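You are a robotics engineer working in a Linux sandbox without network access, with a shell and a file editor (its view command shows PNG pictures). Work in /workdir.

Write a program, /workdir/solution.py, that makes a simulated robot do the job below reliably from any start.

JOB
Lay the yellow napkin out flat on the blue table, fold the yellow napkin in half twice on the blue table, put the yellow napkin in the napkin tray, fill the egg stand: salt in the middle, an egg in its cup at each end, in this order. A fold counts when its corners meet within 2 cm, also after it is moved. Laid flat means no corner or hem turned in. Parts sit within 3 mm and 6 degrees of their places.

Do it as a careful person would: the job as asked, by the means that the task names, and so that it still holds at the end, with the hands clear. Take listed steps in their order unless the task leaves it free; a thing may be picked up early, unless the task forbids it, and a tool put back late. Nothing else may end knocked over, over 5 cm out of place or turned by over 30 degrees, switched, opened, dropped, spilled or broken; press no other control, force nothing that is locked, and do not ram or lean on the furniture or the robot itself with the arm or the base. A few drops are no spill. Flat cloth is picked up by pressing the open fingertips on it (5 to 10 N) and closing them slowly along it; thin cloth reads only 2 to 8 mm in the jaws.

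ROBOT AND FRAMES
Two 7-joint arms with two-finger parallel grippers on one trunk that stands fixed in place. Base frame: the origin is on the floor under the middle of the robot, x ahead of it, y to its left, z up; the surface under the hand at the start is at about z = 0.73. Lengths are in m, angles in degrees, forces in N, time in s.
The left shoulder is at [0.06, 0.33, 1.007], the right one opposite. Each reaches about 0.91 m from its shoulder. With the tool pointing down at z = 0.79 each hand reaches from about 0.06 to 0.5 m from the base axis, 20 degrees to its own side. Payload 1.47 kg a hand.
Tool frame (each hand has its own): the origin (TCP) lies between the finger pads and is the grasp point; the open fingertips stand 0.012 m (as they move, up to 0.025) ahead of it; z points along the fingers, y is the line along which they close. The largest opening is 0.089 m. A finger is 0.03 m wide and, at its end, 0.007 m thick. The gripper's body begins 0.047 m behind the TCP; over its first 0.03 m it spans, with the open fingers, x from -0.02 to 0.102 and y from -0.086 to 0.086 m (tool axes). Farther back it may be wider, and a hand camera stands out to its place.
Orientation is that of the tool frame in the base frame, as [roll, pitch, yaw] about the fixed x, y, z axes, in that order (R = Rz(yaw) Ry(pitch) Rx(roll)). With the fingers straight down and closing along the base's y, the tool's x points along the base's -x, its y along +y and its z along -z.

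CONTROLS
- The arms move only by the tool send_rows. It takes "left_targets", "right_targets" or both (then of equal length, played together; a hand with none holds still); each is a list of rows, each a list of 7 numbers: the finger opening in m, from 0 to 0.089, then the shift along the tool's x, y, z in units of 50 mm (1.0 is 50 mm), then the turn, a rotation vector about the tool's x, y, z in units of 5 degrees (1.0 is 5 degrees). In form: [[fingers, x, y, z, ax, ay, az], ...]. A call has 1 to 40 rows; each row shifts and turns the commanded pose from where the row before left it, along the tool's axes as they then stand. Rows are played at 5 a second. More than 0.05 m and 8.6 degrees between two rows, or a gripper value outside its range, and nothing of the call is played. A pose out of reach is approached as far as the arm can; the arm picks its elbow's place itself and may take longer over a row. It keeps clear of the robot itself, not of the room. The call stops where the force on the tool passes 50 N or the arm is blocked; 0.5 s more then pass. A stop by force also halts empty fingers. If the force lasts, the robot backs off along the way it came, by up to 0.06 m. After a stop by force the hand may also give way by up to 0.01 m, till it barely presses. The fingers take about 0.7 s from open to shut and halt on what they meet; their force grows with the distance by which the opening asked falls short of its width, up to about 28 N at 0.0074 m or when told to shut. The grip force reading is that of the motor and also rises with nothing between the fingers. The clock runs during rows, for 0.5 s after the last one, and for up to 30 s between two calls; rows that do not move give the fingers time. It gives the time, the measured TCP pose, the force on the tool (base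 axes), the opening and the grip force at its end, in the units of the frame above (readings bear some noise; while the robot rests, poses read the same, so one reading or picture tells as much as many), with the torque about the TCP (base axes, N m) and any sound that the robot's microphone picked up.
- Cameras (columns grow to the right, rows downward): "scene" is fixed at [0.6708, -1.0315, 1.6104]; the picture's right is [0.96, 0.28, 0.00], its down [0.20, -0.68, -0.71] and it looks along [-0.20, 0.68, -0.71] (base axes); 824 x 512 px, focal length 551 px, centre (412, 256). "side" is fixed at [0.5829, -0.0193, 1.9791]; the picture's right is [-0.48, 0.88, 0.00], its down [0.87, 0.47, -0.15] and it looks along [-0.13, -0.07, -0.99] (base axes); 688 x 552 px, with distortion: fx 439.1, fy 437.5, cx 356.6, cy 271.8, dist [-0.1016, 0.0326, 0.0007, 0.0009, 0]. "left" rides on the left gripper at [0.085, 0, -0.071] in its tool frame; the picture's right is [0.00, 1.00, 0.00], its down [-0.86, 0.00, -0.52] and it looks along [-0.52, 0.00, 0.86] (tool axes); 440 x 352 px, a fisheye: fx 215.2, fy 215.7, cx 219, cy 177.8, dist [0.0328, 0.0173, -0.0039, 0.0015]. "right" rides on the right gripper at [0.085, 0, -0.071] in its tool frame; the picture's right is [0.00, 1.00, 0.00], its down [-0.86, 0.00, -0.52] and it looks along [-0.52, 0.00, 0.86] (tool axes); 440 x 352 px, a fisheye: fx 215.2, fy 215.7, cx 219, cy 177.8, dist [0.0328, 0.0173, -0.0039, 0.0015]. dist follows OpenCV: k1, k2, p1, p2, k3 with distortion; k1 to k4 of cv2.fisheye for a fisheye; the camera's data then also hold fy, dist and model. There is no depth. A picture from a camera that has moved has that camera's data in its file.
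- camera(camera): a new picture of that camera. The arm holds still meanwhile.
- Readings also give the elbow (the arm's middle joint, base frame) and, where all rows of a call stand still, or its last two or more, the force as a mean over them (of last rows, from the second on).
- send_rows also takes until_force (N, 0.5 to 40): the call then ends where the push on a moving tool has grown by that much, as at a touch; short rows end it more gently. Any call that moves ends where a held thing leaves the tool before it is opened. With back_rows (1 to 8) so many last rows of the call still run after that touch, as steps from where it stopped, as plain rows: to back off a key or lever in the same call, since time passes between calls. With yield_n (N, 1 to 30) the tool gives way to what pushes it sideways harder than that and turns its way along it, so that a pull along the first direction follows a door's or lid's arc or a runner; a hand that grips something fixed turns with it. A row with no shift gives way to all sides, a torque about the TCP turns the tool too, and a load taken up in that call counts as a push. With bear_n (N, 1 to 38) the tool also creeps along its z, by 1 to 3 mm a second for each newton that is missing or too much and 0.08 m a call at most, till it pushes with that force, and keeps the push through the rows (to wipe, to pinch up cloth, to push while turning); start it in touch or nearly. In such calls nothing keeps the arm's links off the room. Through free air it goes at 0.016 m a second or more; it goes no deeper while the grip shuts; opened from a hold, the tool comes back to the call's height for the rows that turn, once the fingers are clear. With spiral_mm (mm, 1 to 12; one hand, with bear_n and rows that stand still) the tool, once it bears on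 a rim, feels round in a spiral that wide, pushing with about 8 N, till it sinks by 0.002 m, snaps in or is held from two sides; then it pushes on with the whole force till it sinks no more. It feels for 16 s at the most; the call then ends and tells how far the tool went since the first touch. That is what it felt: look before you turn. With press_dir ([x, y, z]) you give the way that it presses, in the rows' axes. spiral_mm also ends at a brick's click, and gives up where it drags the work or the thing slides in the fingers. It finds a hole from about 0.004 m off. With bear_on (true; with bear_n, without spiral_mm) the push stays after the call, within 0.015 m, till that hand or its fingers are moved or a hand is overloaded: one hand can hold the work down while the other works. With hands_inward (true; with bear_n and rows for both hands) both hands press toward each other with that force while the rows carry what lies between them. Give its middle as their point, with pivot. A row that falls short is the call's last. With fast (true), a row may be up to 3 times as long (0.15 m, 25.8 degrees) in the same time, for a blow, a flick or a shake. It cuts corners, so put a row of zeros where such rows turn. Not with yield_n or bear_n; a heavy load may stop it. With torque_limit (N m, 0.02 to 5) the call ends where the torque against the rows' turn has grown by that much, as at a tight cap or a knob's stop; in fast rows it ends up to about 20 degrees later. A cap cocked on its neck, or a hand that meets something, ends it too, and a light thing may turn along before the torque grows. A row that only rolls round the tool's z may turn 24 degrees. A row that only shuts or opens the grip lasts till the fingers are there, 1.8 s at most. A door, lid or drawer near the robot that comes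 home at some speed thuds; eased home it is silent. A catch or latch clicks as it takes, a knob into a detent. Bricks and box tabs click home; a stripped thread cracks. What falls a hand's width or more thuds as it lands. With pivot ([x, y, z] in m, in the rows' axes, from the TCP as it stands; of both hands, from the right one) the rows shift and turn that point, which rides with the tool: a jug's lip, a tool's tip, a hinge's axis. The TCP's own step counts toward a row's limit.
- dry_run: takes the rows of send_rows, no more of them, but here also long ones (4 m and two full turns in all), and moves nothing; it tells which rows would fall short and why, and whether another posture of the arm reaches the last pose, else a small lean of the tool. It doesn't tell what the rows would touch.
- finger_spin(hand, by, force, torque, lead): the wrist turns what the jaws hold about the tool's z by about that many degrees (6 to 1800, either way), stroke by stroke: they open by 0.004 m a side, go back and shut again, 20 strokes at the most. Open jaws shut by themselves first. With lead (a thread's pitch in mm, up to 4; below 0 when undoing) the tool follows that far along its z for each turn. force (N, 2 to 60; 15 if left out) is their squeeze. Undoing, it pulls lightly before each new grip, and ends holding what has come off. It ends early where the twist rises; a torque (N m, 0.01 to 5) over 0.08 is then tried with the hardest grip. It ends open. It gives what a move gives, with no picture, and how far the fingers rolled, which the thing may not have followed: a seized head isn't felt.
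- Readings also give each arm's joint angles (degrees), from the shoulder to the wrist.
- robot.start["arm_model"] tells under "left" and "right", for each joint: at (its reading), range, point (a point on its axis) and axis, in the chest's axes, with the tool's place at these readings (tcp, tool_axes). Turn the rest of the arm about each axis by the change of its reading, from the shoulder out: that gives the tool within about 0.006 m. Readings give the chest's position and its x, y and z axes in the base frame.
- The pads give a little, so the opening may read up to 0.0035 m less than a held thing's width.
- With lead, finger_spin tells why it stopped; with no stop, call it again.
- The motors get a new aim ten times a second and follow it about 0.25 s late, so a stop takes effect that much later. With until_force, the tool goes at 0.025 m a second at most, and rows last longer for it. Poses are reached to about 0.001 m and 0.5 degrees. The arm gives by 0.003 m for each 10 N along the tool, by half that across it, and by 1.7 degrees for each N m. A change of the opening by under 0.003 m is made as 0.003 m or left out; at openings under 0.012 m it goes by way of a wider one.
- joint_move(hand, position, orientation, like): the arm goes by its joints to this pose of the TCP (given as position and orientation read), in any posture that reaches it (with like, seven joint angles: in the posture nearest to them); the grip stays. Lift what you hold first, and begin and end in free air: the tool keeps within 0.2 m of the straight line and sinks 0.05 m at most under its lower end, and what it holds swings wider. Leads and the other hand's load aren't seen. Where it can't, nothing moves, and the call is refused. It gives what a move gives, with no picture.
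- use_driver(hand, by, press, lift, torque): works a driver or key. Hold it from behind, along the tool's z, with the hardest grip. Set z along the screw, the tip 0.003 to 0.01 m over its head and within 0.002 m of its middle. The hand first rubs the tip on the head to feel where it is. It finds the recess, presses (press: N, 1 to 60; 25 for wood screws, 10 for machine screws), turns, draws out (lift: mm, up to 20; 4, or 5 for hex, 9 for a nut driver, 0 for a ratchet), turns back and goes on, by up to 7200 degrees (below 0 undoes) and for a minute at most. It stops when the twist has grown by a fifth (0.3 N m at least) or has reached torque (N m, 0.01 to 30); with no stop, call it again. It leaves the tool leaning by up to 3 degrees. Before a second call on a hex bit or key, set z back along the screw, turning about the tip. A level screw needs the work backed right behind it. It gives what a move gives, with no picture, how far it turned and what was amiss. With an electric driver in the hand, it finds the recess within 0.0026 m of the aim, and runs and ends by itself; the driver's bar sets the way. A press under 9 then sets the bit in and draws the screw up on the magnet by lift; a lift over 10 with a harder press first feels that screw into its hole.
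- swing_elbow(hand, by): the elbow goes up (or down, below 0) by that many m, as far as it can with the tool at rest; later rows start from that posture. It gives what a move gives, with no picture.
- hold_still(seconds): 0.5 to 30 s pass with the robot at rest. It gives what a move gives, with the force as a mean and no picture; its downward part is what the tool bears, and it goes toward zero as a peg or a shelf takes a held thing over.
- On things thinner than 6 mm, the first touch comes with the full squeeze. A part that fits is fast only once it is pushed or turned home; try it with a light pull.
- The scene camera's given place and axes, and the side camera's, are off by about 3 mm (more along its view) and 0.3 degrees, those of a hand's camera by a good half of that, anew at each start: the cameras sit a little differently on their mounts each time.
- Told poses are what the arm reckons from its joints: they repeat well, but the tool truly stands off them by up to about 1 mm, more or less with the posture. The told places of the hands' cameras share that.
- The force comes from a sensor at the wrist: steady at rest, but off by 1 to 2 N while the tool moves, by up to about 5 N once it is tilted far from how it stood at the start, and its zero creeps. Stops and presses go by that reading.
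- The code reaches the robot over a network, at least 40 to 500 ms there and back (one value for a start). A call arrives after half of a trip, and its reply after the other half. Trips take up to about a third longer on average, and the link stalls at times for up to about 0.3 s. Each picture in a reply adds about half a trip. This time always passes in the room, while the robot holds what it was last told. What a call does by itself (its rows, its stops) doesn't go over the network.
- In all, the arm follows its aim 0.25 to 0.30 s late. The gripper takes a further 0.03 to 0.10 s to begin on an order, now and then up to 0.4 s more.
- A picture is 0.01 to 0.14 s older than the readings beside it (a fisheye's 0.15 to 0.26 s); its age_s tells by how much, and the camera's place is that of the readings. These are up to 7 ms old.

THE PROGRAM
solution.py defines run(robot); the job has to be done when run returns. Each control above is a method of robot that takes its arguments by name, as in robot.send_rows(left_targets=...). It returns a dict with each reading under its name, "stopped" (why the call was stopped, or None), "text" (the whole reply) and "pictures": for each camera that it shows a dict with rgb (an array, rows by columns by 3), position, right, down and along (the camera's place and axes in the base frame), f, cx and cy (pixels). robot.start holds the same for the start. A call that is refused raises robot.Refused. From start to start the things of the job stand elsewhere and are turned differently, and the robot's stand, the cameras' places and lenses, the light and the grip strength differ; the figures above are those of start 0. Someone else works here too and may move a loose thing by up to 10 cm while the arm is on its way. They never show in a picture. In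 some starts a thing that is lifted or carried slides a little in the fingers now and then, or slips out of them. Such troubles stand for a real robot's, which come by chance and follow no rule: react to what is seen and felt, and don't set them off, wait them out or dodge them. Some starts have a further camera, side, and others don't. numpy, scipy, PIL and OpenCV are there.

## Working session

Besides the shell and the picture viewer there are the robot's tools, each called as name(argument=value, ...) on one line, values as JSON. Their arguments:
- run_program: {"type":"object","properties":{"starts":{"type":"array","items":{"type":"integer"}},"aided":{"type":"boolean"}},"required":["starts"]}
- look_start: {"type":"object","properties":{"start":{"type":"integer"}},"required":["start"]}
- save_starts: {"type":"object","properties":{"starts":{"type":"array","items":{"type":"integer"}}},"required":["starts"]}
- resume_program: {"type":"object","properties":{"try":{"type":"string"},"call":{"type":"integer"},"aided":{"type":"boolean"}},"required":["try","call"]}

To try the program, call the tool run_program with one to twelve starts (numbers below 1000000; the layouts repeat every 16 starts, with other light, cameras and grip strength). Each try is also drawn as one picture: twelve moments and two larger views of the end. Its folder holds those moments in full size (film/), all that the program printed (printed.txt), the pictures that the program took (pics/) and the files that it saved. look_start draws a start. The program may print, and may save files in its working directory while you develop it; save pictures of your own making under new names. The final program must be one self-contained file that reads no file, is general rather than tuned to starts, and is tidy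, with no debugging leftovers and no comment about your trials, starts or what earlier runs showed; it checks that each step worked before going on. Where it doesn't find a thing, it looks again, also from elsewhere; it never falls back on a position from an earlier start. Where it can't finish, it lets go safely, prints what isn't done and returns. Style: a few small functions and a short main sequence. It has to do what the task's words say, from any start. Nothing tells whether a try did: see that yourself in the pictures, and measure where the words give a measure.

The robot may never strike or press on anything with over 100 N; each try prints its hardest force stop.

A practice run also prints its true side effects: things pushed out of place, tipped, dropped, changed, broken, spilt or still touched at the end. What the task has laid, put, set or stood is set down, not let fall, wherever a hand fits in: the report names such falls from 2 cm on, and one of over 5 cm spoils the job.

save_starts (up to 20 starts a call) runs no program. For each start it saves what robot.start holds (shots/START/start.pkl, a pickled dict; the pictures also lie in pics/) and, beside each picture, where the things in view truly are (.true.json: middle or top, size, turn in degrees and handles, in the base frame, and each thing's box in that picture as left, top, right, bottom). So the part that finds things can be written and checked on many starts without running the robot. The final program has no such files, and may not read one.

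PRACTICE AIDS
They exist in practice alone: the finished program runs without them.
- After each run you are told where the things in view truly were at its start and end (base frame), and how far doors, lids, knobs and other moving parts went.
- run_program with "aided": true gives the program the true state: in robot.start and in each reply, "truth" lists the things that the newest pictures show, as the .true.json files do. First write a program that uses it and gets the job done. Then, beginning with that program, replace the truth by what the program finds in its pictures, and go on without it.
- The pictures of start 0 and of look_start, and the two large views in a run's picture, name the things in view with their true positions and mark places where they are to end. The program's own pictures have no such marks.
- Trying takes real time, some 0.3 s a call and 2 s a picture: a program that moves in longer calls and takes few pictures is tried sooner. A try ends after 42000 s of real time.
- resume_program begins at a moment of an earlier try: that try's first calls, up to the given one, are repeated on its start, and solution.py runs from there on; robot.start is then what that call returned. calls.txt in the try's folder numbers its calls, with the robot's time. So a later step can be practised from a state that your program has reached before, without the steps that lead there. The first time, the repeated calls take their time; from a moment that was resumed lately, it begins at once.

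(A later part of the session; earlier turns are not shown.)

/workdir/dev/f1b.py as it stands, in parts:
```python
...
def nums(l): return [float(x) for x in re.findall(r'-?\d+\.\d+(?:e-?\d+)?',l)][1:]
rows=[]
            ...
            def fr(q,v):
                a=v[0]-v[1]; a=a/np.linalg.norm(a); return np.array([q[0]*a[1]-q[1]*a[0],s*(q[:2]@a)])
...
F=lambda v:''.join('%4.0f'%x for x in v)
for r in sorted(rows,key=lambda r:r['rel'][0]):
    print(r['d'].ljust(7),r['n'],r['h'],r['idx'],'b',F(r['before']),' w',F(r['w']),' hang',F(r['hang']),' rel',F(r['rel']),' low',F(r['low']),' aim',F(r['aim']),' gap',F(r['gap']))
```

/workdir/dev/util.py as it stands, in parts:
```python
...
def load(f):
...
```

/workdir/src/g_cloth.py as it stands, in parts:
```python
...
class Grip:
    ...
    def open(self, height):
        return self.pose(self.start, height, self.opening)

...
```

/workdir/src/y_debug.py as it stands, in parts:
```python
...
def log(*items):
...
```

```bash
cd /workdir; python3 - <<'E'
import re
s=open('dev/f1b.py').read()
s=s.replace("aim=fr(","vis=np.r_[fr(K[low,:2]-v1[h],v1),K[low,2]-731],moved=fr(R[low]-K[low],v1),exp=fr(K[low,:2]-ex[h],v1),yaw=yaw,seen=np.degrees(np.arctan2(*(v1[0]-v1[1])[::-1]))-90,out=nums(L[f])[0],front=lane[0],lowb=B[low,2]-731,aim=fr(")
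s=s[:s.index("for r in sorted")]
s+='''for a,b in zip(rows[::2],rows[1::2]):
    print(a['d'].ljust(7),a['n'],'front %3.0f out %3.0f yaw %3.0f seen %5.1f'%(a['front'],a['out']*1000,a['yaw'],a['seen']-a['yaw']),*(' | exp'+F(r['exp'])+' vis'+F(r['vis'])+' moved'+F(r['moved'])+' zb%3.0f'%r['lowb'] for r in (a,b)))
'''
open('dev/f1c.py','w').write(s)
E
python3 dev/f1c.py 052 054 058
```

```text
052/100 1 front 418 out  40 yaw   0 seen  -0.2  | exp  12  -4 vis   1  -2   0 moved  -1  -1 zb  5  | exp  10   5 vis  -0   3   5 moved  -2   1 zb  5
052/101 1 front 270 out  40 yaw   0 seen  -1.0  | exp  16   2 vis   6  -9   8 moved  -3   1 zb  0  | exp   3  -7 vis  -2   2   1 moved   0   1 zb  8
052/103 1 front 370 out  40 yaw   0 seen   2.6  | exp   3 -19 vis   4   1   8 moved  -1   0 zb  2  | exp  13  15 vis  -2   1   0 moved  -4   1 zb  2
052/106 1 front 370 out  40 yaw   0 seen  -0.3  | exp  14  -8 vis   8  -9   7 moved  -1  -1 zb  2  | exp   3  10 vis  -2  -1   0 moved  -8   3 zb 11
052/108 1 front 420 out  40 yaw   8 seen   0.3  | exp  -1  -3 vis  -0  -4   0 moved  -4   1 zb 19  | exp   1   0 vis   0  -1   0 moved  -1  -0 zb 10
052/109 1 front 370 out  40 yaw   0 seen  -1.4  | exp  21  -8 vis  -2  -4   0 moved  -4   1 zb  9  | exp  15  -4 vis   1   3   0 moved  -7   2 zb 12
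052/110 1 front 368 out  40 yaw   0 seen   0.3  | exp   4  -7 vis   0  -4   0 moved  -4   1 zb  9  | exp   7  -2 vis   1  -0   0 moved  -5   1 zb  5
052/111 1 front 372 out  40 yaw   0 seen   1.2  | exp   8 -16 vis   1  -1   0 moved  -1   0 zb 11  | exp  18  -1 vis   3   0  16 moved -12   3 zb  0
052/96  1 front 270 out  40 yaw   0 seen   0.2  | exp  30   7 vis   5   2  13 moved  -8   1 zb  0  | exp  25   3 vis  -1   1   0 moved  -3  -1 zb 11
052/98  1 front 318 out  40 yaw   0 seen   1.4  | exp  -1 -11 vis  -1   1   0 moved   0   0 zb  0  | exp  10   6 vis   1   1  11 moved  -6   1 zb  0
052/99  1 front 322 out  40 yaw   0 seen  -0.9  | exp  22 -17 vis  -2  -9   5 moved  -0   1 zb 17  | exp  14  -0 vis  -4   1   4 moved  -4   1 zb  8
054/112 1 front 268 out  40 yaw   0 seen   1.3  | exp  18  -4 vis   1   2   0 moved  -0  -1 zb  4  | exp  24  15 vis  -0  -1   0 moved -10   2 zb 15
054/114 1 front 316 out  40 yaw   0 seen   0.7  | exp   7 -15 vis   1   2   0 moved  -1   0 zb 19  | exp  15  -3 vis   4   4   9 moved  -7   5 zb  0
054/115 1 front 322 out  40 yaw   0 seen  -0.1  | exp   8   5 vis   0   2   0 moved  -9   2 zb  7  | exp   7  -5 vis   0   2   0 moved  -9  -1 zb 13
054/115 2 front 322 out  40 yaw   0 seen  -0.7  | exp  20 -17 vis  -0  -3   9 moved  -3   3 zb  1  | exp  15  -3 vis  -0   2   0 moved  -4   4 zb 17
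054/116 1 front 422 out  40 yaw   0 seen  -0.2  | exp  24  -8 vis   1   2  10 moved  -2  -1 zb  0  | exp  19  12 vis  -2   1   0 moved -13   3 zb  0
054/117 1 front 272 out  40 yaw   0 seen  -0.0  | exp  25 -13 vis  -3  -4   1 moved   0   0 zb  3  | exp  25   0 vis  -3  -2   0 moved  -5   1 zb  4
054/118 1 front 372 out  40 yaw   4 seen  -0.5  | exp   5   0 vis   1   1   6 moved  -2   0 zb  0  | exp   2  -5 vis   1  -0   8 moved  -3  -0 zb  0
054/118 2 front 372 out  40 yaw   4 seen   0.7  | exp  11   6 vis   3   4   7 moved  -5   1 zb  0  | exp  10  -7 vis  -2  -2   3 moved  -1   1 zb  0
054/120 1 front 266 out  40 yaw   0 seen   0.9  | exp   8 -18 vis  -1  -0   0 moved   1  -3 zb  2  | exp  16   7 vis   2  -1   9 moved -11   3 zb  0
054/120 2 front 270 out  40 yaw   0 seen  -3.2  | exp  13   6 vis   1   0   0 moved  -1   1 zb 18  | exp  -6  -4 vis   0   0   0 moved -12   3 zb 13
054/121 1 front 320 out  40 yaw   4 seen   3.4  | exp  -0 -26 vis   2  -2  11 moved   0   0 zb  0  | exp  23  18 vis   6   4  14 moved -11   4 zb  0
054/121 2 front 320 out  40 yaw   4 seen   1.7  | exp  -0  -0 vis   2   2   0 moved  -5  -0 zb  9  | exp   9  10 vis   1   1   0 moved  -8   0 zb 15
054/122 1 front 374 out  40 yaw   0 seen   1.1  | exp -19  11 vis  -1   2   0 moved -11   2 zb 14  | exp  -4 -26 vis   8 -11   9 moved   3  -2 zb  0
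054/124 1 front 420 out  40 yaw   4 seen  -0.1  | exp  18  -6 vis  -1   0   0 moved  -1   1 zb  0  | exp  20   4 vis   1   2   1 moved  -8   0 zb  0
054/126 1 front 368 out  40 yaw   0 seen  -2.1  | exp   7  18 vis   5   5  10 moved  -5   1 zb  8  | exp -11 -15 vis  -2  -1   0 moved  -2   1 zb  7
054/127 1 front 370 out  40 yaw   0 seen  -0.6  | exp  25   1 vis   0   3  10 moved  -5  -2 zb  0  | exp  26  11 vis   4   4  14 moved -13   3 zb  0
058/144 1 front 270 out  40 yaw   0 seen   0.6  | exp  18   4 vis   1   3   0 moved  -1  -1 zb  0  | exp  19   3 vis  -1  -0   0 moved  -6   1 zb  0
058/144 2 front 270 out  40 yaw   0 seen  -0.5  | exp  22   1 vis   5   8  13 moved  -1  -1 zb  0  | exp  15  -0 vis   1   0   0 moved -13   3 zb 12
058/145 1 front 370 out  40 yaw   0 seen   2.8  | exp  -9 -26 vis  -1  -3   9 moved   1  -1 zb 13  | exp  11  16 vis   3   1   3 moved -15   4 zb  4
058/145 2 front 370 out  40 yaw   0 seen  -0.4  | exp  16  -7 vis   1   3   0 moved   2  -1 zb 14  | exp  12   2 vis  -1  -3   0 moved -13   4 zb 18
058/145 3 front 370 out  40 yaw   0 seen   1.6  | exp   7   4 vis   1   1   3 moved  -4   2 zb  0  | exp  16  -7 vis   0  -6   8 moved  -3  -0 zb  0
058/147 1 front 316 out  40 yaw   0 seen  -3.5  | exp  27  -6 vis  -0   1  12 moved   5  -5 zb  0  | exp  12   5 vis   5   5  10 moved -22   5 zb  1
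058/147 2 front 318 out  40 yaw   0 seen  -0.5  | exp  -4  19 vis  -1  -0   0 moved -10   2 zb 10  | exp  -5 -16 vis   1   0   2 moved   0   1 zb 11
058/148 1 front 420 out  40 yaw   0 seen  -0.3  | exp  23 -14 vis  -1   1  18 moved  -1  -2 zb  0  | exp  23   5 vis   1   1   9 moved -17   6 zb  0
058/149 1 front 268 out  40 yaw   0 seen  -1.4  | exp  13   5 vis   2   2   0 moved  -3  -0 zb 12  | exp   3 -10 vis   0   1   0 moved -10   2 zb 10
058/151 1 front 368 out  40 yaw   0 seen  -1.9  | exp  -0  19 vis   2   2   0 moved  -7   2 zb  4  | exp -14 -12 vis  -1   1   0 moved  -5   0 zb 12
058/152 1 front 270 out  40 yaw   0 seen  -0.2  | exp  23  18 vis  -0   1   4 moved  -2   1 zb  6  | exp  22  -5 vis   0   3   7 moved   0   2 zb  0
058/152 2 front 270 out  40 yaw   0 seen   1.5  | exp -12 -29 vis  -5  -6   0 moved  -7   0 zb 18  | exp   2  16 vis   1   3   0 moved -40   1 zb  8
058/152 3 front 272 out  40 yaw   0 seen   5.1  | exp  -0 -30 vis   2   4   7 moved   3  -6 zb  1  | exp  25  32 vis  -2   1   8 moved -19   6 zb  5
058/152 4 front 272 out  40 yaw   0 seen  -1.2  | exp  15  -4 vis  -2  -3   0 moved   0   0 zb  5  | exp  12   1 vis   2   7   8 moved -12   1 zb  6
058/154 1 front 368 out  40 yaw   0 seen  -2.2  | exp  29  -1 vis   2  -5   9 moved   1  -1 zb  0  | exp  21   8 vis   6   8   8 moved -17   3 zb  0
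058/154 2 front 368 out  40 yaw   0 seen  -1.1  | exp  27 -15 vis  -4  -8   5 moved   1   0 zb  5  | exp  29   3 vis   4   5  13 moved -11   2 zb  0
058/154 3 front 370 out  40 yaw   0 seen   3.1  | exp  -3 -10 vis   1   2   0 moved  -1   0 zb 14  | exp  16  14 vis   2   3   0 moved  -3   1 zb  9
058/155 1 front 370 out  40 yaw   0 seen  -1.0  | exp  20  -4 vis   3   3   8 moved  -1   1 zb  0  | exp  13  -5 vis   1   4   5 moved -11   3 zb  5
058/155 2 front 370 out  40 yaw   0 seen   2.6  | exp  14 -16 vis  -1   0   0 moved   1  -0 zb  8  | exp  32  21 vis   2   4   8 moved  -6   3 zb  0
058/155 3 front 370 out  40 yaw   0 seen   0.7  | exp  16   2 vis   4   5   8 moved   0   0 zb  2  | exp  17   7 vis   1   3   2 moved -20  -1 zb  0
058/156 1 front 422 out  40 yaw   8 seen   0.6  | exp  -0 -11 vis   4   6  16 moved   1   1 zb  0  | exp  -4   7 vis  -2  -1   7 moved -18   3 zb  9
058/156 2 front 424 out  40 yaw   8 seen  -1.1  | exp  10  13 vis   0   3   1 moved   0   0 zb  4  | exp   1 -20 vis  -3  -2   5 moved  -1  -1 zb  9
058/156 3 front 422 out  40 yaw   8 seen   0.0  | exp  11  -4 vis   1   1  11 moved  -1   2 zb  2  | exp   9  -9 vis  -2  -1   2 moved  -8  -0 zb  0
058/157 1 front 368 out  40 yaw   0 seen   2.2  | exp -24  -7 vis  -1  -1   0 moved   0   1 zb 10  | exp -10  13 vis   1   0   0 moved  -7   2 zb 11
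058/159 1 front 364 out  40 yaw   0 seen   2.1  | exp   2 -11 vis   1   1   0 moved  -2  -1 zb  8  | exp  15  16 vis   3   3   0 moved  -9   3 zb  6
058/159 2 front 366 out  40 yaw   0 seen  -1.1  | exp   4 -10 vis   3   6  11 moved   4  -4 zb 17  | exp  -0   9 vis   5   3   7 moved -23   3 zb  8
058/159 3 front 366 out  40 yaw   0 seen  -0.1  | exp   1 -12 vis   1   1   6 moved   3  -6 zb  5  | exp   5  15 vis   6   3   8 moved -27   5 zb  6
058/159 4 front 364 out  40 yaw   0 seen  -4.6  | exp   3  -7 vis  -3  -5   0 moved   4  -1 zb  9  | exp -15   1 vis   4   2   0 moved -26   2 zb 15
```

```bash
cd /workdir; python3 - <<'E'
import pickle,numpy as np
R=pickle.load(open('v/f1b.pkl','rb'))
X=[];Y=[]
for a,b in zip(R[::2],R[1::2]):
    if b['moved'][0]<-35: continue
    new=a['d'].startswith('058')
    rot=a['seen']-a['yaw']-1.7*new; shift=(b['exp'][1]-a['exp'][1])/2+1.5*(not a['d'].startswith('052')); along=(a['exp'][0]+b['exp'][0])/2
    X.append([1,rot,shift,along,1-2*(a['idx']%2)]); Y.append([np.degrees((b['moved'][0]-a['moved'][0])/330),(a['moved'][0]+b['moved'][0])/2])
X=np.array(X);Y=np.array(Y)
for cols in ([0,1,2,3,4],[0,1,2],[0,4],[0,1,2,4]):
    c=np.linalg.lstsq(X[:,cols],Y,rcond=None)[0]; print(cols,np.round(c.T,3),'res',(Y-X[:,cols]@c).std(0),'raw',Y.std(0))
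print('seen rot, shift by parity')
for p in (1,-1): print(p,(X[:,4]==p).sum(),X[X[:,4]==p][:,1:4].mean(0),X[X[:,4]==p][:,1:4].std(0),Y[X[:,4]==p].mean(0))
rel=np.array([r['rel'] for r in R if r['before'][2]<3 and abs(r['before'][0])<5]); print(len(rel),np.median(rel,0),rel.std(0))
rel=np.array([r['rel'] for r in R]); print(len(rel),np.median(rel,0),rel.std(0))
E
cat > dev/f2c.py <<'E'
"""fold 2: how the lower corners move between the look and the release"""
import sys,re,ast,glob,numpy as np
def own(l): return np.array(ast.literal_eval(re.search(r'own=(\[\[.*?\]\])',l).group(1)))*1000
def nums(l): return [float(x) for x in re.findall(r'-?\d+\.\d+(?:e-?\d+)?',l)][1:]
F=lambda v:''.join('%4.0f'%x for x in v)
for d in sorted(sum([glob.glob('runs/%s_start*'%a) for a in sys.argv[1:]],[])):
    L=open(d+'/log.txt').read().split('\n')
    for k in [i for i,l in enumerate(L) if 'TRUTH look' in l]:
        f=max(i for i in range(k) if 'FOLD out' in L[i])
        if 'lane' in L[f] or 'None' in L[k-1]: continue
        nxt=lambda key: next((i for i in range(k,min(k+12,len(L))) if key in L[i]),None)
        t,r=nxt(' tips '),nxt('TRUTH released')
        if None in (t,r): continue
        b=next(i for i in range(f,k) if 'TRUTH before' in L[i])
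        K,R,B=own(L[k]),own(L[r]),own(L[b]); v=np.array(nums(L[k-1])[:8]).reshape(4,2)*1000
        low,held=np.argsort(K[:,2])[:2],np.argsort(K[:,2])[2:]
        if np.ptp(R[:,0])>70: continue
        seen=np.degrees(np.arctan2(*(v[0]-v[1])[::-1]))-90
        print(d[5:8],d.split('start')[1].rjust(3),'seen %5.1f'%seen,'exp',F(v[0]-v[2]),F(v[1]-v[3]),'| low-vis',F(K[low,:2].mean(0)-v[0]),'gap0',F((B[low[0]]-B[low[1]])[:2]),'gap',F((K[low[0]]-K[low[1]])[:2]),'moved',F((R[low]-K[low])[:,:2].mean(0)),'| held-vis',F(R[held,:2].mean(0)-v[0]),'gap',F((R[held[0]]-R[held[1]])[:2]),'| held-low',F((R[held].mean(0)-R[low].mean(0))[:2]),'%3.0f'%max(np.linalg.norm(a-b) for a in R for b in R))
E
python3 dev/f2c.py 052 054 058
```

```text
[0, 1, 2, 3, 4] [[-0.297  0.639 -0.163  0.017  0.124]
 [-4.569  0.973 -0.214  0.034  1.228]] res [0.72518846 1.9739377 ] raw [1.62869914 2.61466403]
[0, 1, 2] [[-0.132  0.606 -0.15 ]
 [-4.079  0.746 -0.133]] res [0.74810495 2.15656235] raw [1.62869914 2.61466403]
[0, 4] [[-0.753 -0.983]
 [-5.146 -0.227]] res [1.40879806 2.60786372] raw [1.62869914 2.61466403]
[0, 1, 2, 4] [[-0.153  0.628 -0.158  0.132]
 [-4.278  0.951 -0.205  1.245]] res [0.74320399 2.00098385] raw [1.62869914 2.61466403]
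seen rot, shift by parity
1 42 [-0.83590916  7.53450218 11.60353803] [2.05052433 8.35472622 9.28765059] [-1.73555051 -5.37281317]
-1 12 [-0.484909   -5.18835074  6.91878488] [ 1.61175892  9.31328296 11.38607562] [ 0.23029832 -4.91951584]
71 [-17.37423744  15.17836945   3.        ] [4.67608153 5.05287094 3.70451988]
110 [-17.52536905  15.34953461   5.5       ] [5.30887221 5.22160556 6.04678728]
052 100 seen  -1.4 exp   23 -12   19 -40 | low-vis    7  -0 gap0   -7   4 gap    1  -1 moved   -0   2 | held-vis   13   8 gap   23  -8 | held-low    6   6  24
052 101 seen  -1.7 exp   23   4   18 -24 | low-vis   10  -3 gap0  -10  -3 gap   -3  -6 moved   -1   1 | held-vis    4  12 gap   -7  -8 | held-low   -5  14  24
052 103 seen  -3.5 exp   24  16   14 -11 | low-vis    6  -3 gap0   -3   4 gap    6  12 moved   -0   2 | held-vis    4  18 gap   -2   2 | held-low   -2  20  25
052 108 seen   0.7 exp   18  34   20  10 | low-vis   17  -2 gap0    2  -2 gap    0   6 moved   -2   2 | held-vis   16  18 gap  -11   0 | held-low    1  18  22
052 109 seen  -0.7 exp   29   6   27 -15 | low-vis    6  -0 gap0    6 -12 gap   -4   3 moved   -1   1 | held-vis    6  10 gap    7  -5 | held-low    0  10  14
052 110 seen  -0.5 exp   22  11   20 -10 | low-vis    6  -4 gap0    6  -6 gap    0   9 moved   -4   2 | held-vis    8   9 gap   15  -8 | held-low    6  11  21
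052 111 seen  -1.1 exp   18  -6   15 -26 | low-vis    6  -1 gap0    4  -9 gap   -2   5 moved   -1   0 | held-vis    5   9 gap    1 -10 | held-low   -0  10  18
052  96 seen   0.2 exp   22  34   22  16 | low-vis    8  -6 gap0   13   6 gap   -4  12 moved   -2   2 | held-vis   12   8 gap    5 -22 | held-low    6  12  29
052  99 seen  -3.5 exp   30  19   21  18 | low-vis   10   3 gap0    6  -5 gap   -4   4 moved   -1   4 | held-vis    1  15 gap   -1   4 | held-low   -8   8  17
054 114 seen  -5.6 exp   34  11   18  -9 | low-vis    5  -8 gap0    4  -2 gap   -4  22 moved   -4   6 | held-vis   -1   0 gap    0   0 | held-low   -2   2  13
054 115 seen   3.4 exp   14  14   24  -5 | low-vis   13  -2 gap0   -7  -7 gap   12   1 moved   -0   2 | held-vis   14  25 gap    0   5 | held-low    2  24  28
054 116 seen   0.3 exp   10 -16   11 -18 | low-vis   10   6 gap0    0  -1 gap  -20 -15 moved   -0   2 | held-vis   -4   5 gap   -3   5 | held-low  -13  -3  26
054 120 seen  -8.0 exp   38  28   15   6 | low-vis    0  -2 gap0    0  -1 gap   -4  -9 moved    0   0 | held-vis    6   9 gap    1  -5 | held-low    6  11  20
054 120 seen  -4.9 exp   31  15   17   3 | low-vis    4   1 gap0   -2   0 gap    1   8 moved   -0   2 | held-vis    2   1 gap   -1   2 | held-low   -2  -2  11
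054 121 seen  -8.6 exp   21  18   -3   2 | low-vis   -0  -8 gap0   -7  -3 gap  -15 -23 moved   -2   1 | held-vis    5  -6 gap   -9 -16 | held-low    7   2  32
054 124 seen  -8.8 exp   35  26   10  13 | low-vis    1  -2 gap0    4  -3 gap   -5 -10 moved   -1   0 | held-vis   -3   6 gap    0   3 | held-low   -2   8  14
054 127 seen  -1.7 exp   28  12   23  -7 | low-vis    3   1 gap0   -4  -6 gap    2   3 moved   -0   0 | held-vis    0   3 gap   -1   2 | held-low   -2   2   5
058 144 seen   1.7 exp   24 -12   30 -38 | low-vis    4  -3 gap0    2   2 gap   -5  -8 moved    0   0 | held-vis   -1  -3 gap    2  -6 | held-low   -4   0   9
058 144 seen  -9.4 exp   38  14   14  16 | low-vis    6  -1 gap0   -2  -3 gap    1   4 moved    0   0 | held-vis    6  -7 gap   26   6 | held-low    0  -6  27
058 145 seen  -4.7 exp   25  33   12  16 | low-vis    8   4 gap0    7  -4 gap   -1   9 moved    0   2 | held-vis    6  10 gap    4  -4 | held-low   -2   4  15
058 145 seen   0.8 exp    9  25   11   7 | low-vis   20  -9 gap0   -9 -12 gap    4 -24 moved   -2  -1 | held-vis   18   7 gap    1  -5 | held-low   -1  18  33
058 147 seen   0.3 exp   29  -4   30  -4 | low-vis    9   2 gap0   -5 -26 gap    7   2 moved    0   0 | held-vis   13  -7 gap   14 -11 | held-low    4 -10  22
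058 148 seen  -7.8 exp   34  14   12  -2 | low-vis   -1  -1 gap0    3  -1 gap   -2   5 moved   -2   2 | held-vis   -3   2 gap    3  -3 | held-low    0   2  12
058 149 seen   1.9 exp   24  -6   29 -21 | low-vis    7   0 gap0   -1   0 gap    0   7 moved    0   4 | held-vis   -1  -4 gap    0  -2 | held-low   -8  -8  14
058 151 seen   5.4 exp   20  -3   34 -16 | low-vis   17  -0 gap0  -17  -1 gap   14  -1 moved    0   0 | held-vis    9   8 gap   -7   1 | held-low   -8   8  20
058 152 seen  -1.9 exp    9  -1    4   3 | low-vis   18  -1 gap0   12 -28 gap   -4 -13 moved   -2   2 | held-vis   -1 -16 gap    7 -42 | held-low  -18 -18  49
058 152 seen -19.0 exp   30  19  -14  38 | low-vis    1   1 gap0   -2  -4 gap    5   6 moved   -0   0 | held-vis   -3  -7 gap    9 -20 | held-low   -4  -8  23
058 154 seen -17.3 exp   39  14   -9   7 | low-vis   -2 -11 gap0    0  -1 gap  -24 -31 moved    0   2 | held-vis    6 -12 gap    0 -25 | held-low    8  -3  40
058 154 seen  -3.3 exp   26  30   17  10 | low-vis    6 -10 gap0   -5  -9 gap    0 -18 moved   -0   1 | held-vis   14   4 gap    3  -9 | held-low    9  14  34
058 155 seen  -0.4 exp   26  -0   25 -25 | low-vis    7  -2 gap0   -4   8 gap   -2  -9 moved   -0   2 | held-vis   -1   3 gap    0  -7 | held-low   -8   2  12
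058 155 seen  -3.3 exp   27  24   17 -17 | low-vis    6 -11 gap0    0   2 gap    3  25 moved   -0   0 | held-vis   14  -1 gap   23  -7 | held-low    8  10  37
058 155 seen   0.3 exp   22  12   23   1 | low-vis   20  -5 gap0   -3 -24 gap   16  -9 moved    2   2 | held-vis   -1  -4 gap   -3 -14 | held-low  -23  -1  35
058 155 seen   1.6 exp   14  -1   18   5 | low-vis   19  -1 gap0  -20 -24 gap   -6  -9 moved   -3   2 | held-vis    4   2 gap   -2   2 | held-low  -12   0  18
058 156 seen  -4.1 exp   17   7    7  12 | low-vis   16  14 gap0    6  -5 gap  -14 -11 moved   -2   0 | held-vis   -1   4 gap    2 -12 | held-low  -16 -10  33
058 156 seen  -3.2 exp   29   7   20 -29 | low-vis   -3 -13 gap0   -5   7 gap   12  29 moved   -0   0 | held-vis   13   4 gap   -3  -7 | held-low   16  17  45
058 156 seen  -1.0 exp   27  18   24   5 | low-vis    8   2 gap0    8  -5 gap   -2   4 moved   -1   2 | held-vis    6   9 gap   -1   2 | held-low   -2   5  11
058 157 seen  -3.3 exp   26  12   17  -5 | low-vis    6 -10 gap0   -1 -78 gap   -3 -20 moved   -2   1 | held-vis    7   0 gap    4 -25 | held-low    2   8  33
058 159 seen  -3.8 exp   16  18    5  -2 | low-vis   13   0 gap0    0  -8 gap    5   4 moved    0   1 | held-vis   10   4 gap   19  -6 | held-low   -3   3  23
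058 159 seen  -2.7 exp   20 -21   12 -29 | low-vis    8   0 gap0   10  -5 gap    0  10 moved    0   2 | held-vis    5 -14 gap   14 -32 | held-low   -3 -16  39
```

```bash
cd /workdir; cat > dev/f1d.py <<'E'
"""fold 1: sideways offset of the free hem: flat, hung, laid"""
import sys,re,ast,glob,numpy as np
def own(l): return np.array(ast.literal_eval(re.search(r'own=(\[\[.*?\]\])',l).group(1)))*1000
def nums(l): return [float(x) for x in re.findall(r'-?\d+\.\d+(?:e-?\d+)?',l)][1:]
F=lambda v:''.join('%4.0f'%x for x in v); T=[]
for d in sorted(sum([glob.glob('runs/%s_start*'%a) for a in sys.argv[1:]],[])):
    L=open(d+'/log.txt').read().split('\n'); n=0
    for f in [i for i,l in enumerate(L) if 'FOLD out' in l and 'lane' in l]:
        nxt=lambda key: next((i for i in range(f,min(f+16,len(L))) if key in L[i]),None)
        b,h,r,k,s=nxt('TRUTH before'),nxt('TRUTH hung'),nxt('TRUTH released'),nxt('TRUTH look'),nxt('stretched')
        if None in (b,h,r,k) or 'None' in L[k-1]: continue
        B,H,K,R=(own(L[i]) for i in (b,h,k,r)); yaw=float(L[f].split()[-3]); way=np.array([np.cos(np.radians(yaw)),np.sin(np.radians(yaw)),0]); left=np.array([-way[1],way[0],0])
        o=np.argsort(-H[:,2]); (NL,NR),(FL,FR)=(sorted(p,key=lambda j:-H[j,1]) for p in (o[:2],o[2:]))
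        u=B[NL]-B[NR]+B[FL]-B[FR]; u/=np.linalg.norm(u); flat=(B[FL]+B[FR]-B[NL]-B[NR])@u/2
        ex=np.array(nums(L[k-1])[4:8]).reshape(2,2)*1000; mid=np.r_[ex.mean(0),0]
        hung=((H[FL]+H[FR])/2-mid)@left; look=((K[FL]+K[FR])/2-mid)@left; heldc=((K[NL]+K[NR])/2-mid)@left
        rot=np.degrees(np.arctan2(*(K[FL]-K[FR])[1::-1]))-90-yaw
        print(d[5:8],d.split('start')[1].rjust(3),NL%2,'flat %4.0f | hung %4.0f dz %4.0f dx %4.0f | look %4.0f rot %5.1f held %4.0f'%(flat,hung,H[FL,2]-H[FR,2],(H[FL]-H[FR])@way,look,rot,heldc),'span',L[f].split()[-1],L[s].split()[2],'hem',F([np.linalg.norm(K[NL]-K[NR]),np.linalg.norm(K[FL]-K[FR])]))
        T.append([1-2*(NL%2),flat,hung,H[FL,2]-H[FR,2],(H[FL]-H[FR])@way,look,rot,heldc])
T=np.array(T); print(np.round(np.corrcoef(T.T),2)); print(T.mean(0),T.std(0))
E
python3 dev/f1d.py 052 054 058
```

```text
052 100 0 flat   -8 | hung   -8 dz    3 dx    1 | look   -4 rot  -0.4 held    8 span 0.286 0.289 hem  310 325
052 101 0 flat   -8 | hung    8 dz   13 dx  -30 | look    4 rot  -2.3 held    3 span 0.283 0.290 hem  326 321
052 103 0 flat  -11 | hung   -6 dz   10 dx   20 | look  -17 rot   1.8 held   -1 span 0.293 0.295 hem  328 327
052 106 0 flat  -35 | hung  -14 dz    2 dx    8 | look   -9 rot  -1.9 held    2 span 0.288 0.286 hem  311 324
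052 108 0 flat  -15 | hung   -7 dz   12 dx   18 | look   -2 rot   0.3 held    5 span 0.284 0.291 hem  323 324
052 109 0 flat   -9 | hung  -12 dz   -8 dx  -22 | look   -2 rot  -0.9 held    4 span 0.295 0.296 hem  322 320
052 110 0 flat  -20 | hung   -8 dz    4 dx   19 | look   -2 rot   0.4 held   10 span 0.295 0.297 hem  319 324
052 111 0 flat   -9 | hung  -15 dz    6 dx   33 | look   -8 rot   1.6 held   -2 span 0.298 0.304 hem  327 324
052  96 1 flat    5 | hung    2 dz   -3 dx  -21 | look    2 rot  -0.7 held   -4 span 0.291 0.288 hem  315 334
052  98 0 flat    7 | hung   -6 dz    2 dx   11 | look   -8 rot   1.9 held   -5 span 0.281 0.294 hem  317 325
052  99 0 flat  -18 | hung  -14 dz    5 dx   34 | look   -8 rot  -1.2 held   -2 span 0.302 0.306 hem  336 325
054 112 0 flat   -1 | hung   -4 dz   -9 dx  -25 | look   -9 rot   1.1 held    3 span 0.281 0.277 hem  313 324
054 114 0 flat  -12 | hung  -18 dz   13 dx   52 | look   -6 rot   1.2 held   -0 span 0.297 0.304 hem  333 322
054 115 1 flat    6 | hung    6 dz   -5 dx  -12 | look    5 rot  -0.2 held   -1 span 0.296 0.298 hem  334 334
054 115 0 flat   -5 | hung   -2 dz   -1 dx  -36 | look   -7 rot  -0.7 held    0 span 0.296 0.300 hem  336 316
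054 116 0 flat  -12 | hung  -18 dz   -6 dx   -9 | look  -10 rot  -0.9 held    4 span 0.282 0.290 hem  323 330
054 117 0 flat   -8 | hung   -4 dz   -1 dx   -7 | look   -6 rot   0.0 held    6 span 0.292 0.294 hem  333 317
054 118 0 flat   -4 | hung   -2 dz   -1 dx    2 | look    2 rot  -0.5 held    6 span 0.300 0.300 hem  326 332
054 118 1 flat    7 | hung   13 dz    1 dx   26 | look    6 rot  -0.2 held   -4 span 0.293 0.294 hem  316 329
054 120 0 flat  -11 | hung  -12 dz    4 dx   15 | look  -12 rot   1.4 held   -1 span 0.294 0.299 hem  332 324
054 120 0 flat  -12 | hung  -10 dz    9 dx   28 | look    5 rot  -3.3 held    6 span 0.289 0.289 hem  321 327
054 121 0 flat   -6 | hung  -19 dz  -21 dx   10 | look  -21 rot   4.0 held    4 span 0.293 0.294 hem  328 322
054 121 1 flat   10 | hung    2 dz  -17 dx  -36 | look   -5 rot   1.7 held   -1 span 0.290 0.288 hem  316 334
054 122 1 flat   19 | hung   20 dz   -1 dx    4 | look   18 rot   2.8 held   -1 span 0.292 0.289 hem  306 309
054 124 0 flat   -4 | hung   -5 dz   -5 dx  -35 | look   -5 rot   0.4 held    1 span 0.293 0.295 hem  336 329
054 126 1 flat    4 | hung   22 dz   20 dx   -1 | look   16 rot  -3.2 held    1 span 0.285 0.280 hem  328 320
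054 127 0 flat   -9 | hung  -16 dz   -6 dx  -19 | look   -6 rot   0.0 held   -4 span 0.283 0.285 hem  333 333
058 144 0 flat    0 | hung   -2 dz    0 dx   28 | look    0 rot   0.3 held   10 span 0.285 0.288 hem  321 331
058 144 0 flat   -0 | hung   -0 dz    0 dx   11 | look    0 rot  -1.2 held    4 span 0.286 0.286 hem  315 323
058 145 0 flat   -8 | hung  -14 dz    2 dx   21 | look  -21 rot   3.4 held   -0 span 0.293 0.294 hem  329 319
058 145 0 flat   -2 | hung   -8 dz  -12 dx   -8 | look   -4 rot  -0.7 held    2 span 0.294 0.292 hem  327 323
058 145 1 flat   15 | hung    8 dz   -2 dx   11 | look    5 rot   1.6 held   -4 span 0.292 0.290 hem  319 323
058 147 0 flat  -11 | hung  -19 dz   -9 dx  -25 | look   -6 rot  -2.6 held    1 span 0.291 0.297 hem  323 331
058 147 1 flat   12 | hung   27 dz   17 dx  -26 | look   18 rot  -0.2 held   -0 span 0.282 0.286 hem  309 325
058 148 0 flat   -3 | hung   -7 dz   -2 dx    3 | look  -10 rot   0.0 held    1 span 0.290 0.289 hem  316 316
058 149 0 flat    2 | hung    2 dz    4 dx   33 | look    7 rot  -1.7 held    2 span 0.293 0.299 hem  335 330
058 151 1 flat    2 | hung   12 dz   11 dx   -3 | look   16 rot  -2.4 held   -4 span 0.291 0.293 hem  301 335
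058 152 1 flat    6 | hung    6 dz   -2 dx   17 | look   12 rot  -0.2 held   -2 span 0.279 0.279 hem  319 329
058 152 0 flat  -15 | hung  -31 dz  -14 dx   13 | look  -22 rot   2.5 held    6 span 0.292 0.293 hem  317 315
058 152 0 flat   -2 | hung  -26 dz  -24 dx    4 | look  -30 rot   4.4 held    0 span 0.281 0.289 hem  322 326
058 152 0 flat   -7 | hung   -6 dz    0 dx   -1 | look   -3 rot  -0.5 held    0 span 0.289 0.291 hem  330 324
058 154 0 flat   -8 | hung  -13 dz   -1 dx   31 | look   -6 rot  -1.4 held    0 span 0.282 0.277 hem  311 319
058 154 0 flat  -19 | hung  -12 dz   -7 dx   25 | look  -10 rot   0.4 held    9 span 0.287 0.295 hem  316 319
058 154 1 flat    9 | hung    4 dz  -12 dx  -25 | look  -12 rot   3.3 held   -0 span 0.288 0.288 hem  321 328
058 155 0 flat   -2 | hung   -4 dz    1 dx  -41 | look    0 rot  -1.2 held   -0 span 0.295 0.299 hem  337 326
058 155 0 flat   -5 | hung  -18 dz  -22 dx    7 | look  -18 rot   3.2 held    8 span 0.286 0.284 hem  308 326
058 155 1 flat   10 | hung   -4 dz   -5 dx  -11 | look   -2 rot   0.3 held    4 span 0.285 0.285 hem  335 330
058 156 0 flat   -7 | hung  -13 dz   -5 dx  -16 | look   -9 rot  -0.6 held    2 span 0.292 0.295 hem  320 327
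058 156 0 flat    4 | hung   13 dz   11 dx  -11 | look   16 rot  -1.6 held    5 span 0.293 0.296 hem  328 324
058 156 0 flat    4 | hung    1 dz    1 dx    4 | look    3 rot  -0.4 held    5 span 0.293 0.296 hem  335 319
058 157 0 flat   -4 | hung  -14 dz  -17 dx    7 | look  -10 rot   2.4 held    2 span 0.292 0.288 hem  323 329
058 159 0 flat    2 | hung   -7 dz   -3 dx    2 | look  -13 rot   2.3 held   -1 span 0.285 0.283 hem  324 324
058 159 0 flat  -20 | hung  -11 dz    8 dx   32 | look   -9 rot  -0.7 held    8 span 0.291 0.292 hem  319 327
058 159 0 flat  -16 | hung  -11 dz    0 dx    7 | look  -14 rot   0.7 held    2 span 0.292 0.288 hem  320 327
058 159 0 flat  -17 | hung  -16 dz   -7 dx  -31 | look   -4 rot  -3.2 held    7 span 0.289 0.289 hem  318 318
[[ 1.   -0.69 -0.69 -0.08  0.19 -0.54 -0.02  0.45]
 [-0.69  1.    0.68 -0.07 -0.27  0.48  0.22 -0.44]
 [-0.69  0.68  1.    0.5  -0.22  0.84 -0.26 -0.27]
 [-0.08 -0.07  0.5   1.    0.26  0.57 -0.51 -0.09]
 [ 0.19 -0.27 -0.22  0.26  1.   -0.13  0.17  0.11]
 [-0.54  0.48  0.84  0.57 -0.13  1.   -0.57 -0.13]
 [-0.02  0.22 -0.26 -0.51  0.17 -0.57  1.   -0.14]
 [ 0.45 -0.44 -0.27 -0.09  0.11 -0.13 -0.14  1.  ]]
[ 0.56363636 -4.31681472 -5.30165628 -1.25454545  1.57099469 -3.84769051
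  0.14860598  1.90093053] [ 0.82602303 10.04227388 11.51865238  9.34046559 21.64425778 10.20392566
  1.82984511  3.83093883]
```

```bash
cd /workdir; cat > dev/chain.py <<'E'
"""from the flat napkin's shape and the pairs after fold 1 to the pairs after fold 2 (along = top beyond lower at the open side, side = top toward the left/far end)"""
import sys,re,ast,glob,numpy as np,pickle
def own(l): return np.array(ast.literal_eval(re.search(r'own=(\[\[.*?\]\])',l).group(1)))*1000
def U(v): return v/np.linalg.norm(v)
F=lambda v:''.join('%4.0f'%x for x in v); T=[]
for d in sorted(sum([glob.glob('runs/%s_start*'%a) for a in sys.argv[1:]],[])):
    L=open(d+'/log.txt').read().split('\n')
    fs=[i for i,l in enumerate(L) if 'FOLD out' in l and 'lane' in l]
    for n,(f,g) in enumerate(zip(fs,fs[1:]+[len(L)])):
        al=lambda key:[i for i in range(f,g) if key in L[i]]
        if len(al('TRUTH released'))!=2: continue
        B=own(L[al('TRUTH before')[0]]); B2=own(L[al('TRUTH before')[-1]]); H=own(L[al('TRUTH hung')[0]]); K2=own(L[al('TRUTH look')[-1]]); R1,R2=(own(L[i]) for i in al('TRUTH released'))
        if np.ptp(R2[:,0])>70 or np.ptp(R2[:,1])>70: continue
        o=np.argsort(-H[:,2]); (NL,NR),(FL,FR)=(sorted(p,key=lambda j:-H[j,1]) for p in (o[:2],o[2:]))
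        u=U(B[NL]-B[NR]+B[FL]-B[FR]); S=(B[FL]+B[FR]-B[NL]-B[NR])@u/2
        def pairs(P):
            u=U((P[NL]+P[FL]-P[NR]-P[FR])[:2]); w=np.array([-u[1],u[0]])
            return [np.array([(P[a]-P[b])[:2]@w,(P[a]-P[b])[:2]@u,(P[a]-P[b])[2]]) for a,b in ((NL,FL),(NR,FR))]
        l1,r1=pairs(R1); l2,r2=pairs(B2)
        lq=(R2[NL]-R2[FL])[[1,0,2]]*(1,-1,1); rq=(R2[NR]-R2[FR])[[1,0,2]]*(1,1,-1)
        sp=max(np.linalg.norm(a-b) for a in R2 for b in R2)
        T.append(dict(d=d,n=n,S=S,l1=l1,r1=r1,l2=l2,r2=r2,lq=lq,rq=rq,sp=sp,dz=H[FL,2]-H[FR,2],par=1-2*(NL%2)))
        print(d[5:8],d.split('start')[1].rjust(3),n,'S%4.0f dz%4.0f'%(S,T[-1]['dz']),'| far',F(l1),' >',F(lq),'| near',F(r1),' >',F(r2),' >',F(rq),'| %3.0f'%sp)
pickle.dump(T,open('v/chain.pkl','wb'))
E
python3 dev/chain.py 052 054 058; python3 - <<'E'
import pickle,numpy as np
T=[t for t in pickle.load(open('/workdir/v/chain.pkl','rb')) if abs(t['l1'][0])<40]
names=['1','S','dz','far al','far side','near al','near side','far z','near z']
X=np.array([[1,t['S'],t['dz'],t['l1'][0],t['l1'][1],t['r1'][0],t['r1'][1],t['l1'][2],t['r1'][2]] for t in T])
for key in ('lq','rq'):
  for k in (0,1):
    y=np.array([t[key][k] for t in T]); c=np.linalg.lstsq(X,y,rcond=None)[0]; s=(y-X@c).std()*np.sqrt(len(y)/(len(y)-len(c))); se=s*np.sqrt(np.diag(np.linalg.inv(X.T@X)))
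    print(key,k,'raw %.1f res %.1f'%(y.std(),s),' '.join('%s %.2f(%.2f)'%a for a in zip(names,c,se)))
E
```

```text
052 100 0 S  -8 dz   3 | far   -4   6   0  >    3  -0   0 | near   -1  15   1  >   -2  13  13  >   -8  23  -1 |  24
052 101 0 S  -8 dz  13 | far    2  11   0  >    6  -3   5 | near    1   9   3  >    1  -1  11  >    8   7  -8 |  24
052 103 0 S -11 dz  10 | far    5  -3   9  >    9  -7   0 | near   -8   2   1  >   -8  -4  11  >   -2   2  -1 |  25
052 108 0 S -15 dz  12 | far   -3   4   4  >    5  -3   2 | near   -3  10   1  >   -5   3  13  >    0  11  -2 |  22
052 109 0 S  -9 dz  -8 | far  -12   7   6  >    1   2  -2 | near   -9   8   6  >   -8   0  13  >   -5   7  -6 |  14
052 110 0 S -20 dz   4 | far   -5   7   3  >    8  -1  -2 | near   -6  12  14  >   -7  -5  22  >   -8  15 -13 |  21
052 111 0 S  -9 dz   6 | far  -10   3   0  >    4  -0   0 | near  -12   3  -5  >  -16  -0  11  >  -10   1  -1 |  18
052  96 0 S   5 dz  -3 | far   -5 -13  -5  >  -13  -3   1 | near  -22   6   2  >  -22   5   6  >  -22   5  -5 |  29
052  98 0 S   7 dz   2 | far   -6  -2   1  >    5  -7   0 | near  -11   3  -5  >  -11   7   6  >  -23   3   2 |  24
052  99 0 S -18 dz   5 | far   -4   6   3  >    5   2   0 | near  -12   1   1  >   -5   1   3  >   -4   1  -2 |  17
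054 114 0 S -12 dz  13 | far   -2   5   9  >    9  -5  -3 | near   -4   4  -1  >   -2  -2  14  >    0   0  -1 |  13
054 115 0 S   6 dz  -5 | far   -7  -6   2  >    0 -11   0 | near  -14  -2   2  >   -1   0   2  >   -5   0  -3 |  28
054 115 1 S  -5 dz  -1 | far   -2   9  -1  >   15  -6   7 | near   -2  -3   7  >   -3  -8  14  >   -2   5  -6 |  21
054 116 0 S -12 dz  -6 | far    1  -1   0  >   15 -21   2 | near   -7  -1   3  >   -8  -6   7  >   -5   3  -5 |  26
054 118 1 S   7 dz   1 | far   -7 -15  13  >   -1  -3   0 | near   -7  -1   0  >   -6   1   1  >    4   5  -0 |   8
054 120 0 S -11 dz   4 | far    1   0   0  >    9  -4   2 | near  -10  -4  -4  >   -6   1   3  >   -5   1  -1 |  20
054 120 1 S -12 dz   9 | far   -0  -2  11  >    8  -2  -3 | near   -6  10   2  >   -8   1  11  >   -2   1  -6 |  11
054 121 0 S  -6 dz -21 | far    0   6   1  >   21 -19   3 | near   -6  10 -12  >  -14   4  10  >  -16  -9  12 |  32
054 124 0 S  -4 dz  -5 | far    0  -2   1  >   10  -7   0 | near   -8  -2   2  >  -10  -3   9  >   -3   0  -4 |  14
054 126 0 S   4 dz  20 | far    2  -1  -1  >    4  -7   3 | near   -2  -4   0  >    4  -8   2  >   -4  -1  -6 |  16
054 127 0 S  -9 dz  -6 | far   -5  -4   1  >    2  -3   0 | near   -9  -1  -2  >   -9  -2   2  >   -2   1  -1 |   5
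058 144 0 S   0 dz   0 | far   -1  -1   1  >    8  -5   0 | near   -3   7   1  >   -5  -4  10  >   -6   2  -2 |   9
058 144 1 S  -0 dz   0 | far   -3  -3  -2  >    3  -1   0 | near  -12   5  13  >  -12 -21  18  >   -6 -26  -1 |  27
058 145 0 S  -8 dz   2 | far   -4   5  -2  >    6   1  -1 | near  -10   1   2  >   -8  -1   9  >   -4   4  -2 |  15
058 145 1 S  -2 dz -12 | far    2  -0   5  >    6  -5   2 | near  -13   2   6  >  -13  -8  17  >   -5   1  -8 |  20
058 145 2 S  15 dz  -2 | far  -11  -8   7  >  -22  -5   1 | near    6  -5   1  >    7  -5   1  >    5  -1  -0 |  33
058 147 1 S  12 dz  17 | far  -26  -7  27  >    1  -7  -4 | near   11   9  17  >   17 -16  12  >   11 -14 -11 |  22
058 148 0 S  -3 dz  -2 | far   -1   2   3  >    2  -1   0 | near   -9   5  -3  >   -7   4  -1  >   -3   3  -1 |  12
058 149 0 S   2 dz   4 | far  -13   1   3  >    4  -0   0 | near   -6  -1   2  >  -11  -8  15  >   -2   0  -1 |  14
058 151 0 S   2 dz  11 | far    0 -18  14  >   -2 -14  -3 | near    3   4   2  >    2   4   2  >   -1   7  -0 |  20
058 152 1 S -15 dz -14 | far  -26  13   8  >  -17  -0 -10 | near  -42  12  22  >  -38   3  15  >  -42   7  -7 |  49
058 152 2 S  -2 dz -24 | far   -3  -3   7  >    5  -6  -2 | near  -23   8   0  >  -16   2  21  >  -20   9  -4 |  23
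058 152 3 S  -7 dz   0 | far   -3   5   3  >   12 -10   3 | near  -23   2   5  >  -25  -8  29  >  -30   4  -4 |  36
058 154 0 S  -8 dz  -1 | far    3  -2  -6  >   31 -23  10 | near  -13  14  10  >  -16   8  19  >  -25   0   1 |  40
058 154 2 S   9 dz -12 | far   -5  -5   7  >  -20   1  -4 | near   -3   1  19  >    0 -16  23  >    9  -3 -16 |  34
058 155 0 S  -2 dz   1 | far   -8   3  -3  >    8  -3   0 | near   -8  -2   3  >   -7  -9   8  >   -7   0  -5 |  12
058 155 1 S  -5 dz -22 | far    1   1   9  >   26  -4  -4 | near    2  22  11  >    5  19  32  >   -7  23 -19 |  37
058 155 2 S  10 dz  -5 | far  -22  -1  -3  >   -8 -19   0 | near  -18  -1   5  >  -15  -8  18  >  -14  -3  -2 |  35
058 155 3 S  13 dz  42 | far  -27 -14  19  >  -11   4  -9 | near  -15  -2  -6  >   -8   1  -3  >   -2   2  -0 |  18
058 156 0 S  -7 dz  -5 | far    6  -6   0  >   10 -15   0 | near  -19   5   4  >  -19   9   4  >  -12   2  -1 |  33
058 156 1 S   4 dz  11 | far    0  -1  13  >   29 -11   0 | near    2   0   6  >    4  -4   2  >    7   3 -10 |  45
058 156 2 S   4 dz   1 | far   -4   8   3  >    4  -2   0 | near  -18  -1   0  >  -17  -2   4  >   -2   1  -1 |  11
058 157 0 S  -4 dz -17 | far   -5  -0   1  >    6 -12   3 | near   -3   7   2  >   -5   2  12  >   -3   5  -5 |  16
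058 157 1 S -16 dz -25 | far  -77   9  12  >  -22  -0  -6 | near  -25  10  16  >  -25  10  15  >  -25   4  -7 |  33
058 159 0 S   2 dz  -3 | far   -5  -0   6  >    2  -5  -5 | near   -6   5  10  >   -7 -15  16  >   -6  19 -12 |  23
058 159 3 S -17 dz  -7 | far   -2   9  17  >   11  -2 -10 | near  -21  12   7  >  -23   9   9  >  -32  14   4 |  39
lq 0 raw 10.7 res 8.7 1 7.97(2.36) S -0.04(0.25) dz 0.05(0.14) far al 0.74(0.24) far side 0.40(0.27) near al 0.13(0.17) near side 0.38(0.28) far z 0.13(0.25) near z -0.19(0.23)
lq 1 raw 6.2 res 6.2 1 -7.35(1.69) S -0.06(0.18) dz 0.11(0.10) far al -0.16(0.17) far side 0.24(0.20) near al -0.03(0.12) near side -0.06(0.20) far z 0.17(0.18) near z 0.02(0.16)
rq 0 raw 10.7 res 5.9 1 2.60(1.59) S -0.08(0.17) dz 0.04(0.09) far al -0.00(0.16) far side -0.06(0.19) near al 0.91(0.12) near side -0.69(0.19) far z 0.15(0.17) near z 0.13(0.15)
rq 1 raw 8.1 res 7.9 1 0.93(2.15) S -0.11(0.23) dz -0.03(0.13) far al 0.10(0.22) far side 0.11(0.25) near al -0.01(0.16) near side 0.49(0.26) far z 0.16(0.23) near z -0.14(0.21)
```

```bash
cd /workdir; cat > dev/chain2.py <<'E'
"""fold 2: both pairs (top minus lower layer, base axes) at each stage"""
import sys,re,ast,glob,numpy as np,pickle
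def own(l): return np.array(ast.literal_eval(re.search(r'own=(\[\[.*?\]\])',l).group(1)))*1000
F=lambda v:''.join('%4.0f'%x for x in v); T=[]
for d in sorted(sum([glob.glob('runs/%s_start*'%a) for a in sys.argv[1:]],[])):
    L=open(d+'/log.txt').read().split('\n')
    fs=[i for i,l in enumerate(L) if 'FOLD out' in l and 'lane' in l]
    for n,(f,g) in enumerate(zip(fs,fs[1:]+[len(L)])):
        al=lambda key:[i for i in range(f,g) if key in L[i]]
        if len(al('TRUTH released'))!=2: continue
        H=own(L[al('TRUTH hung')[0]]); B,S,H2,K,R=(own(L[al('TRUTH '+k)[-1]]) for k in ('before','shut','hung','look','released'))
        o=np.argsort(-H[:,2]); (NL,NR),(FL,FR)=(sorted(p,key=lambda j:-H[j,1]) for p in (o[:2],o[2:]))
        sp=max(np.linalg.norm(a-b) for a in R for b in R)
        if sp>70: continue
        fo=L[al('FOLD out')[-1]]; mid=np.array(ast.literal_eval(re.search(r'\} (\[.*?\])',fo).group(1)))*1000; front=mid[0]+20; out=float(fo.split()[3])*1000
        w=re.search(r'\] \[([0-9.]+), ([0-9.]+)\]$',L[al(' tips ')[-1]]).groups()
        T.append((np.linalg.norm((K[NL]-K[FL])[:2]),'%s %3s %d o%2.0f near B%s S%s H%s | far B%s H%s K%s | hung lower x%4.0f y%4.0f z%3.0f | w %2.0f %2.0f | %2.0f'%(d[5:8],d.split('start')[1],n,out,F(B[NR]-B[FR]),F(S[NR]-S[FR]),F(H2[NR]-H2[FR]),F(B[NL]-B[FL]),F(H2[NL]-H2[FL]),F(K[NL]-K[FL]),H2[FL,0]-front,H2[FL,1]-H2[FR,1],H2[FL,2]-730,float(w[0])*1000,float(w[1])*1000,sp)))
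for t in sorted(T): print(t[1])
E
python3 dev/chain2.py 054 058
```

```text
Traceback (most recent call last):
  File "/workdir/dev/chain2.py", line 16, in <module>
    w=re.search(r'\] \[([0-9.]+), ([0-9.]+)\]$',L[al(' tips ')[-1]]).groups()
      ^^^^^^^^^^^^^^^^^^^^^^^^^^^^^^^^^^^^^^^^^^^^^^^^^^^^^^^^^^^^^^^^^^^^^
AttributeError: 'NoneType' object has no attribute 'groups'
```

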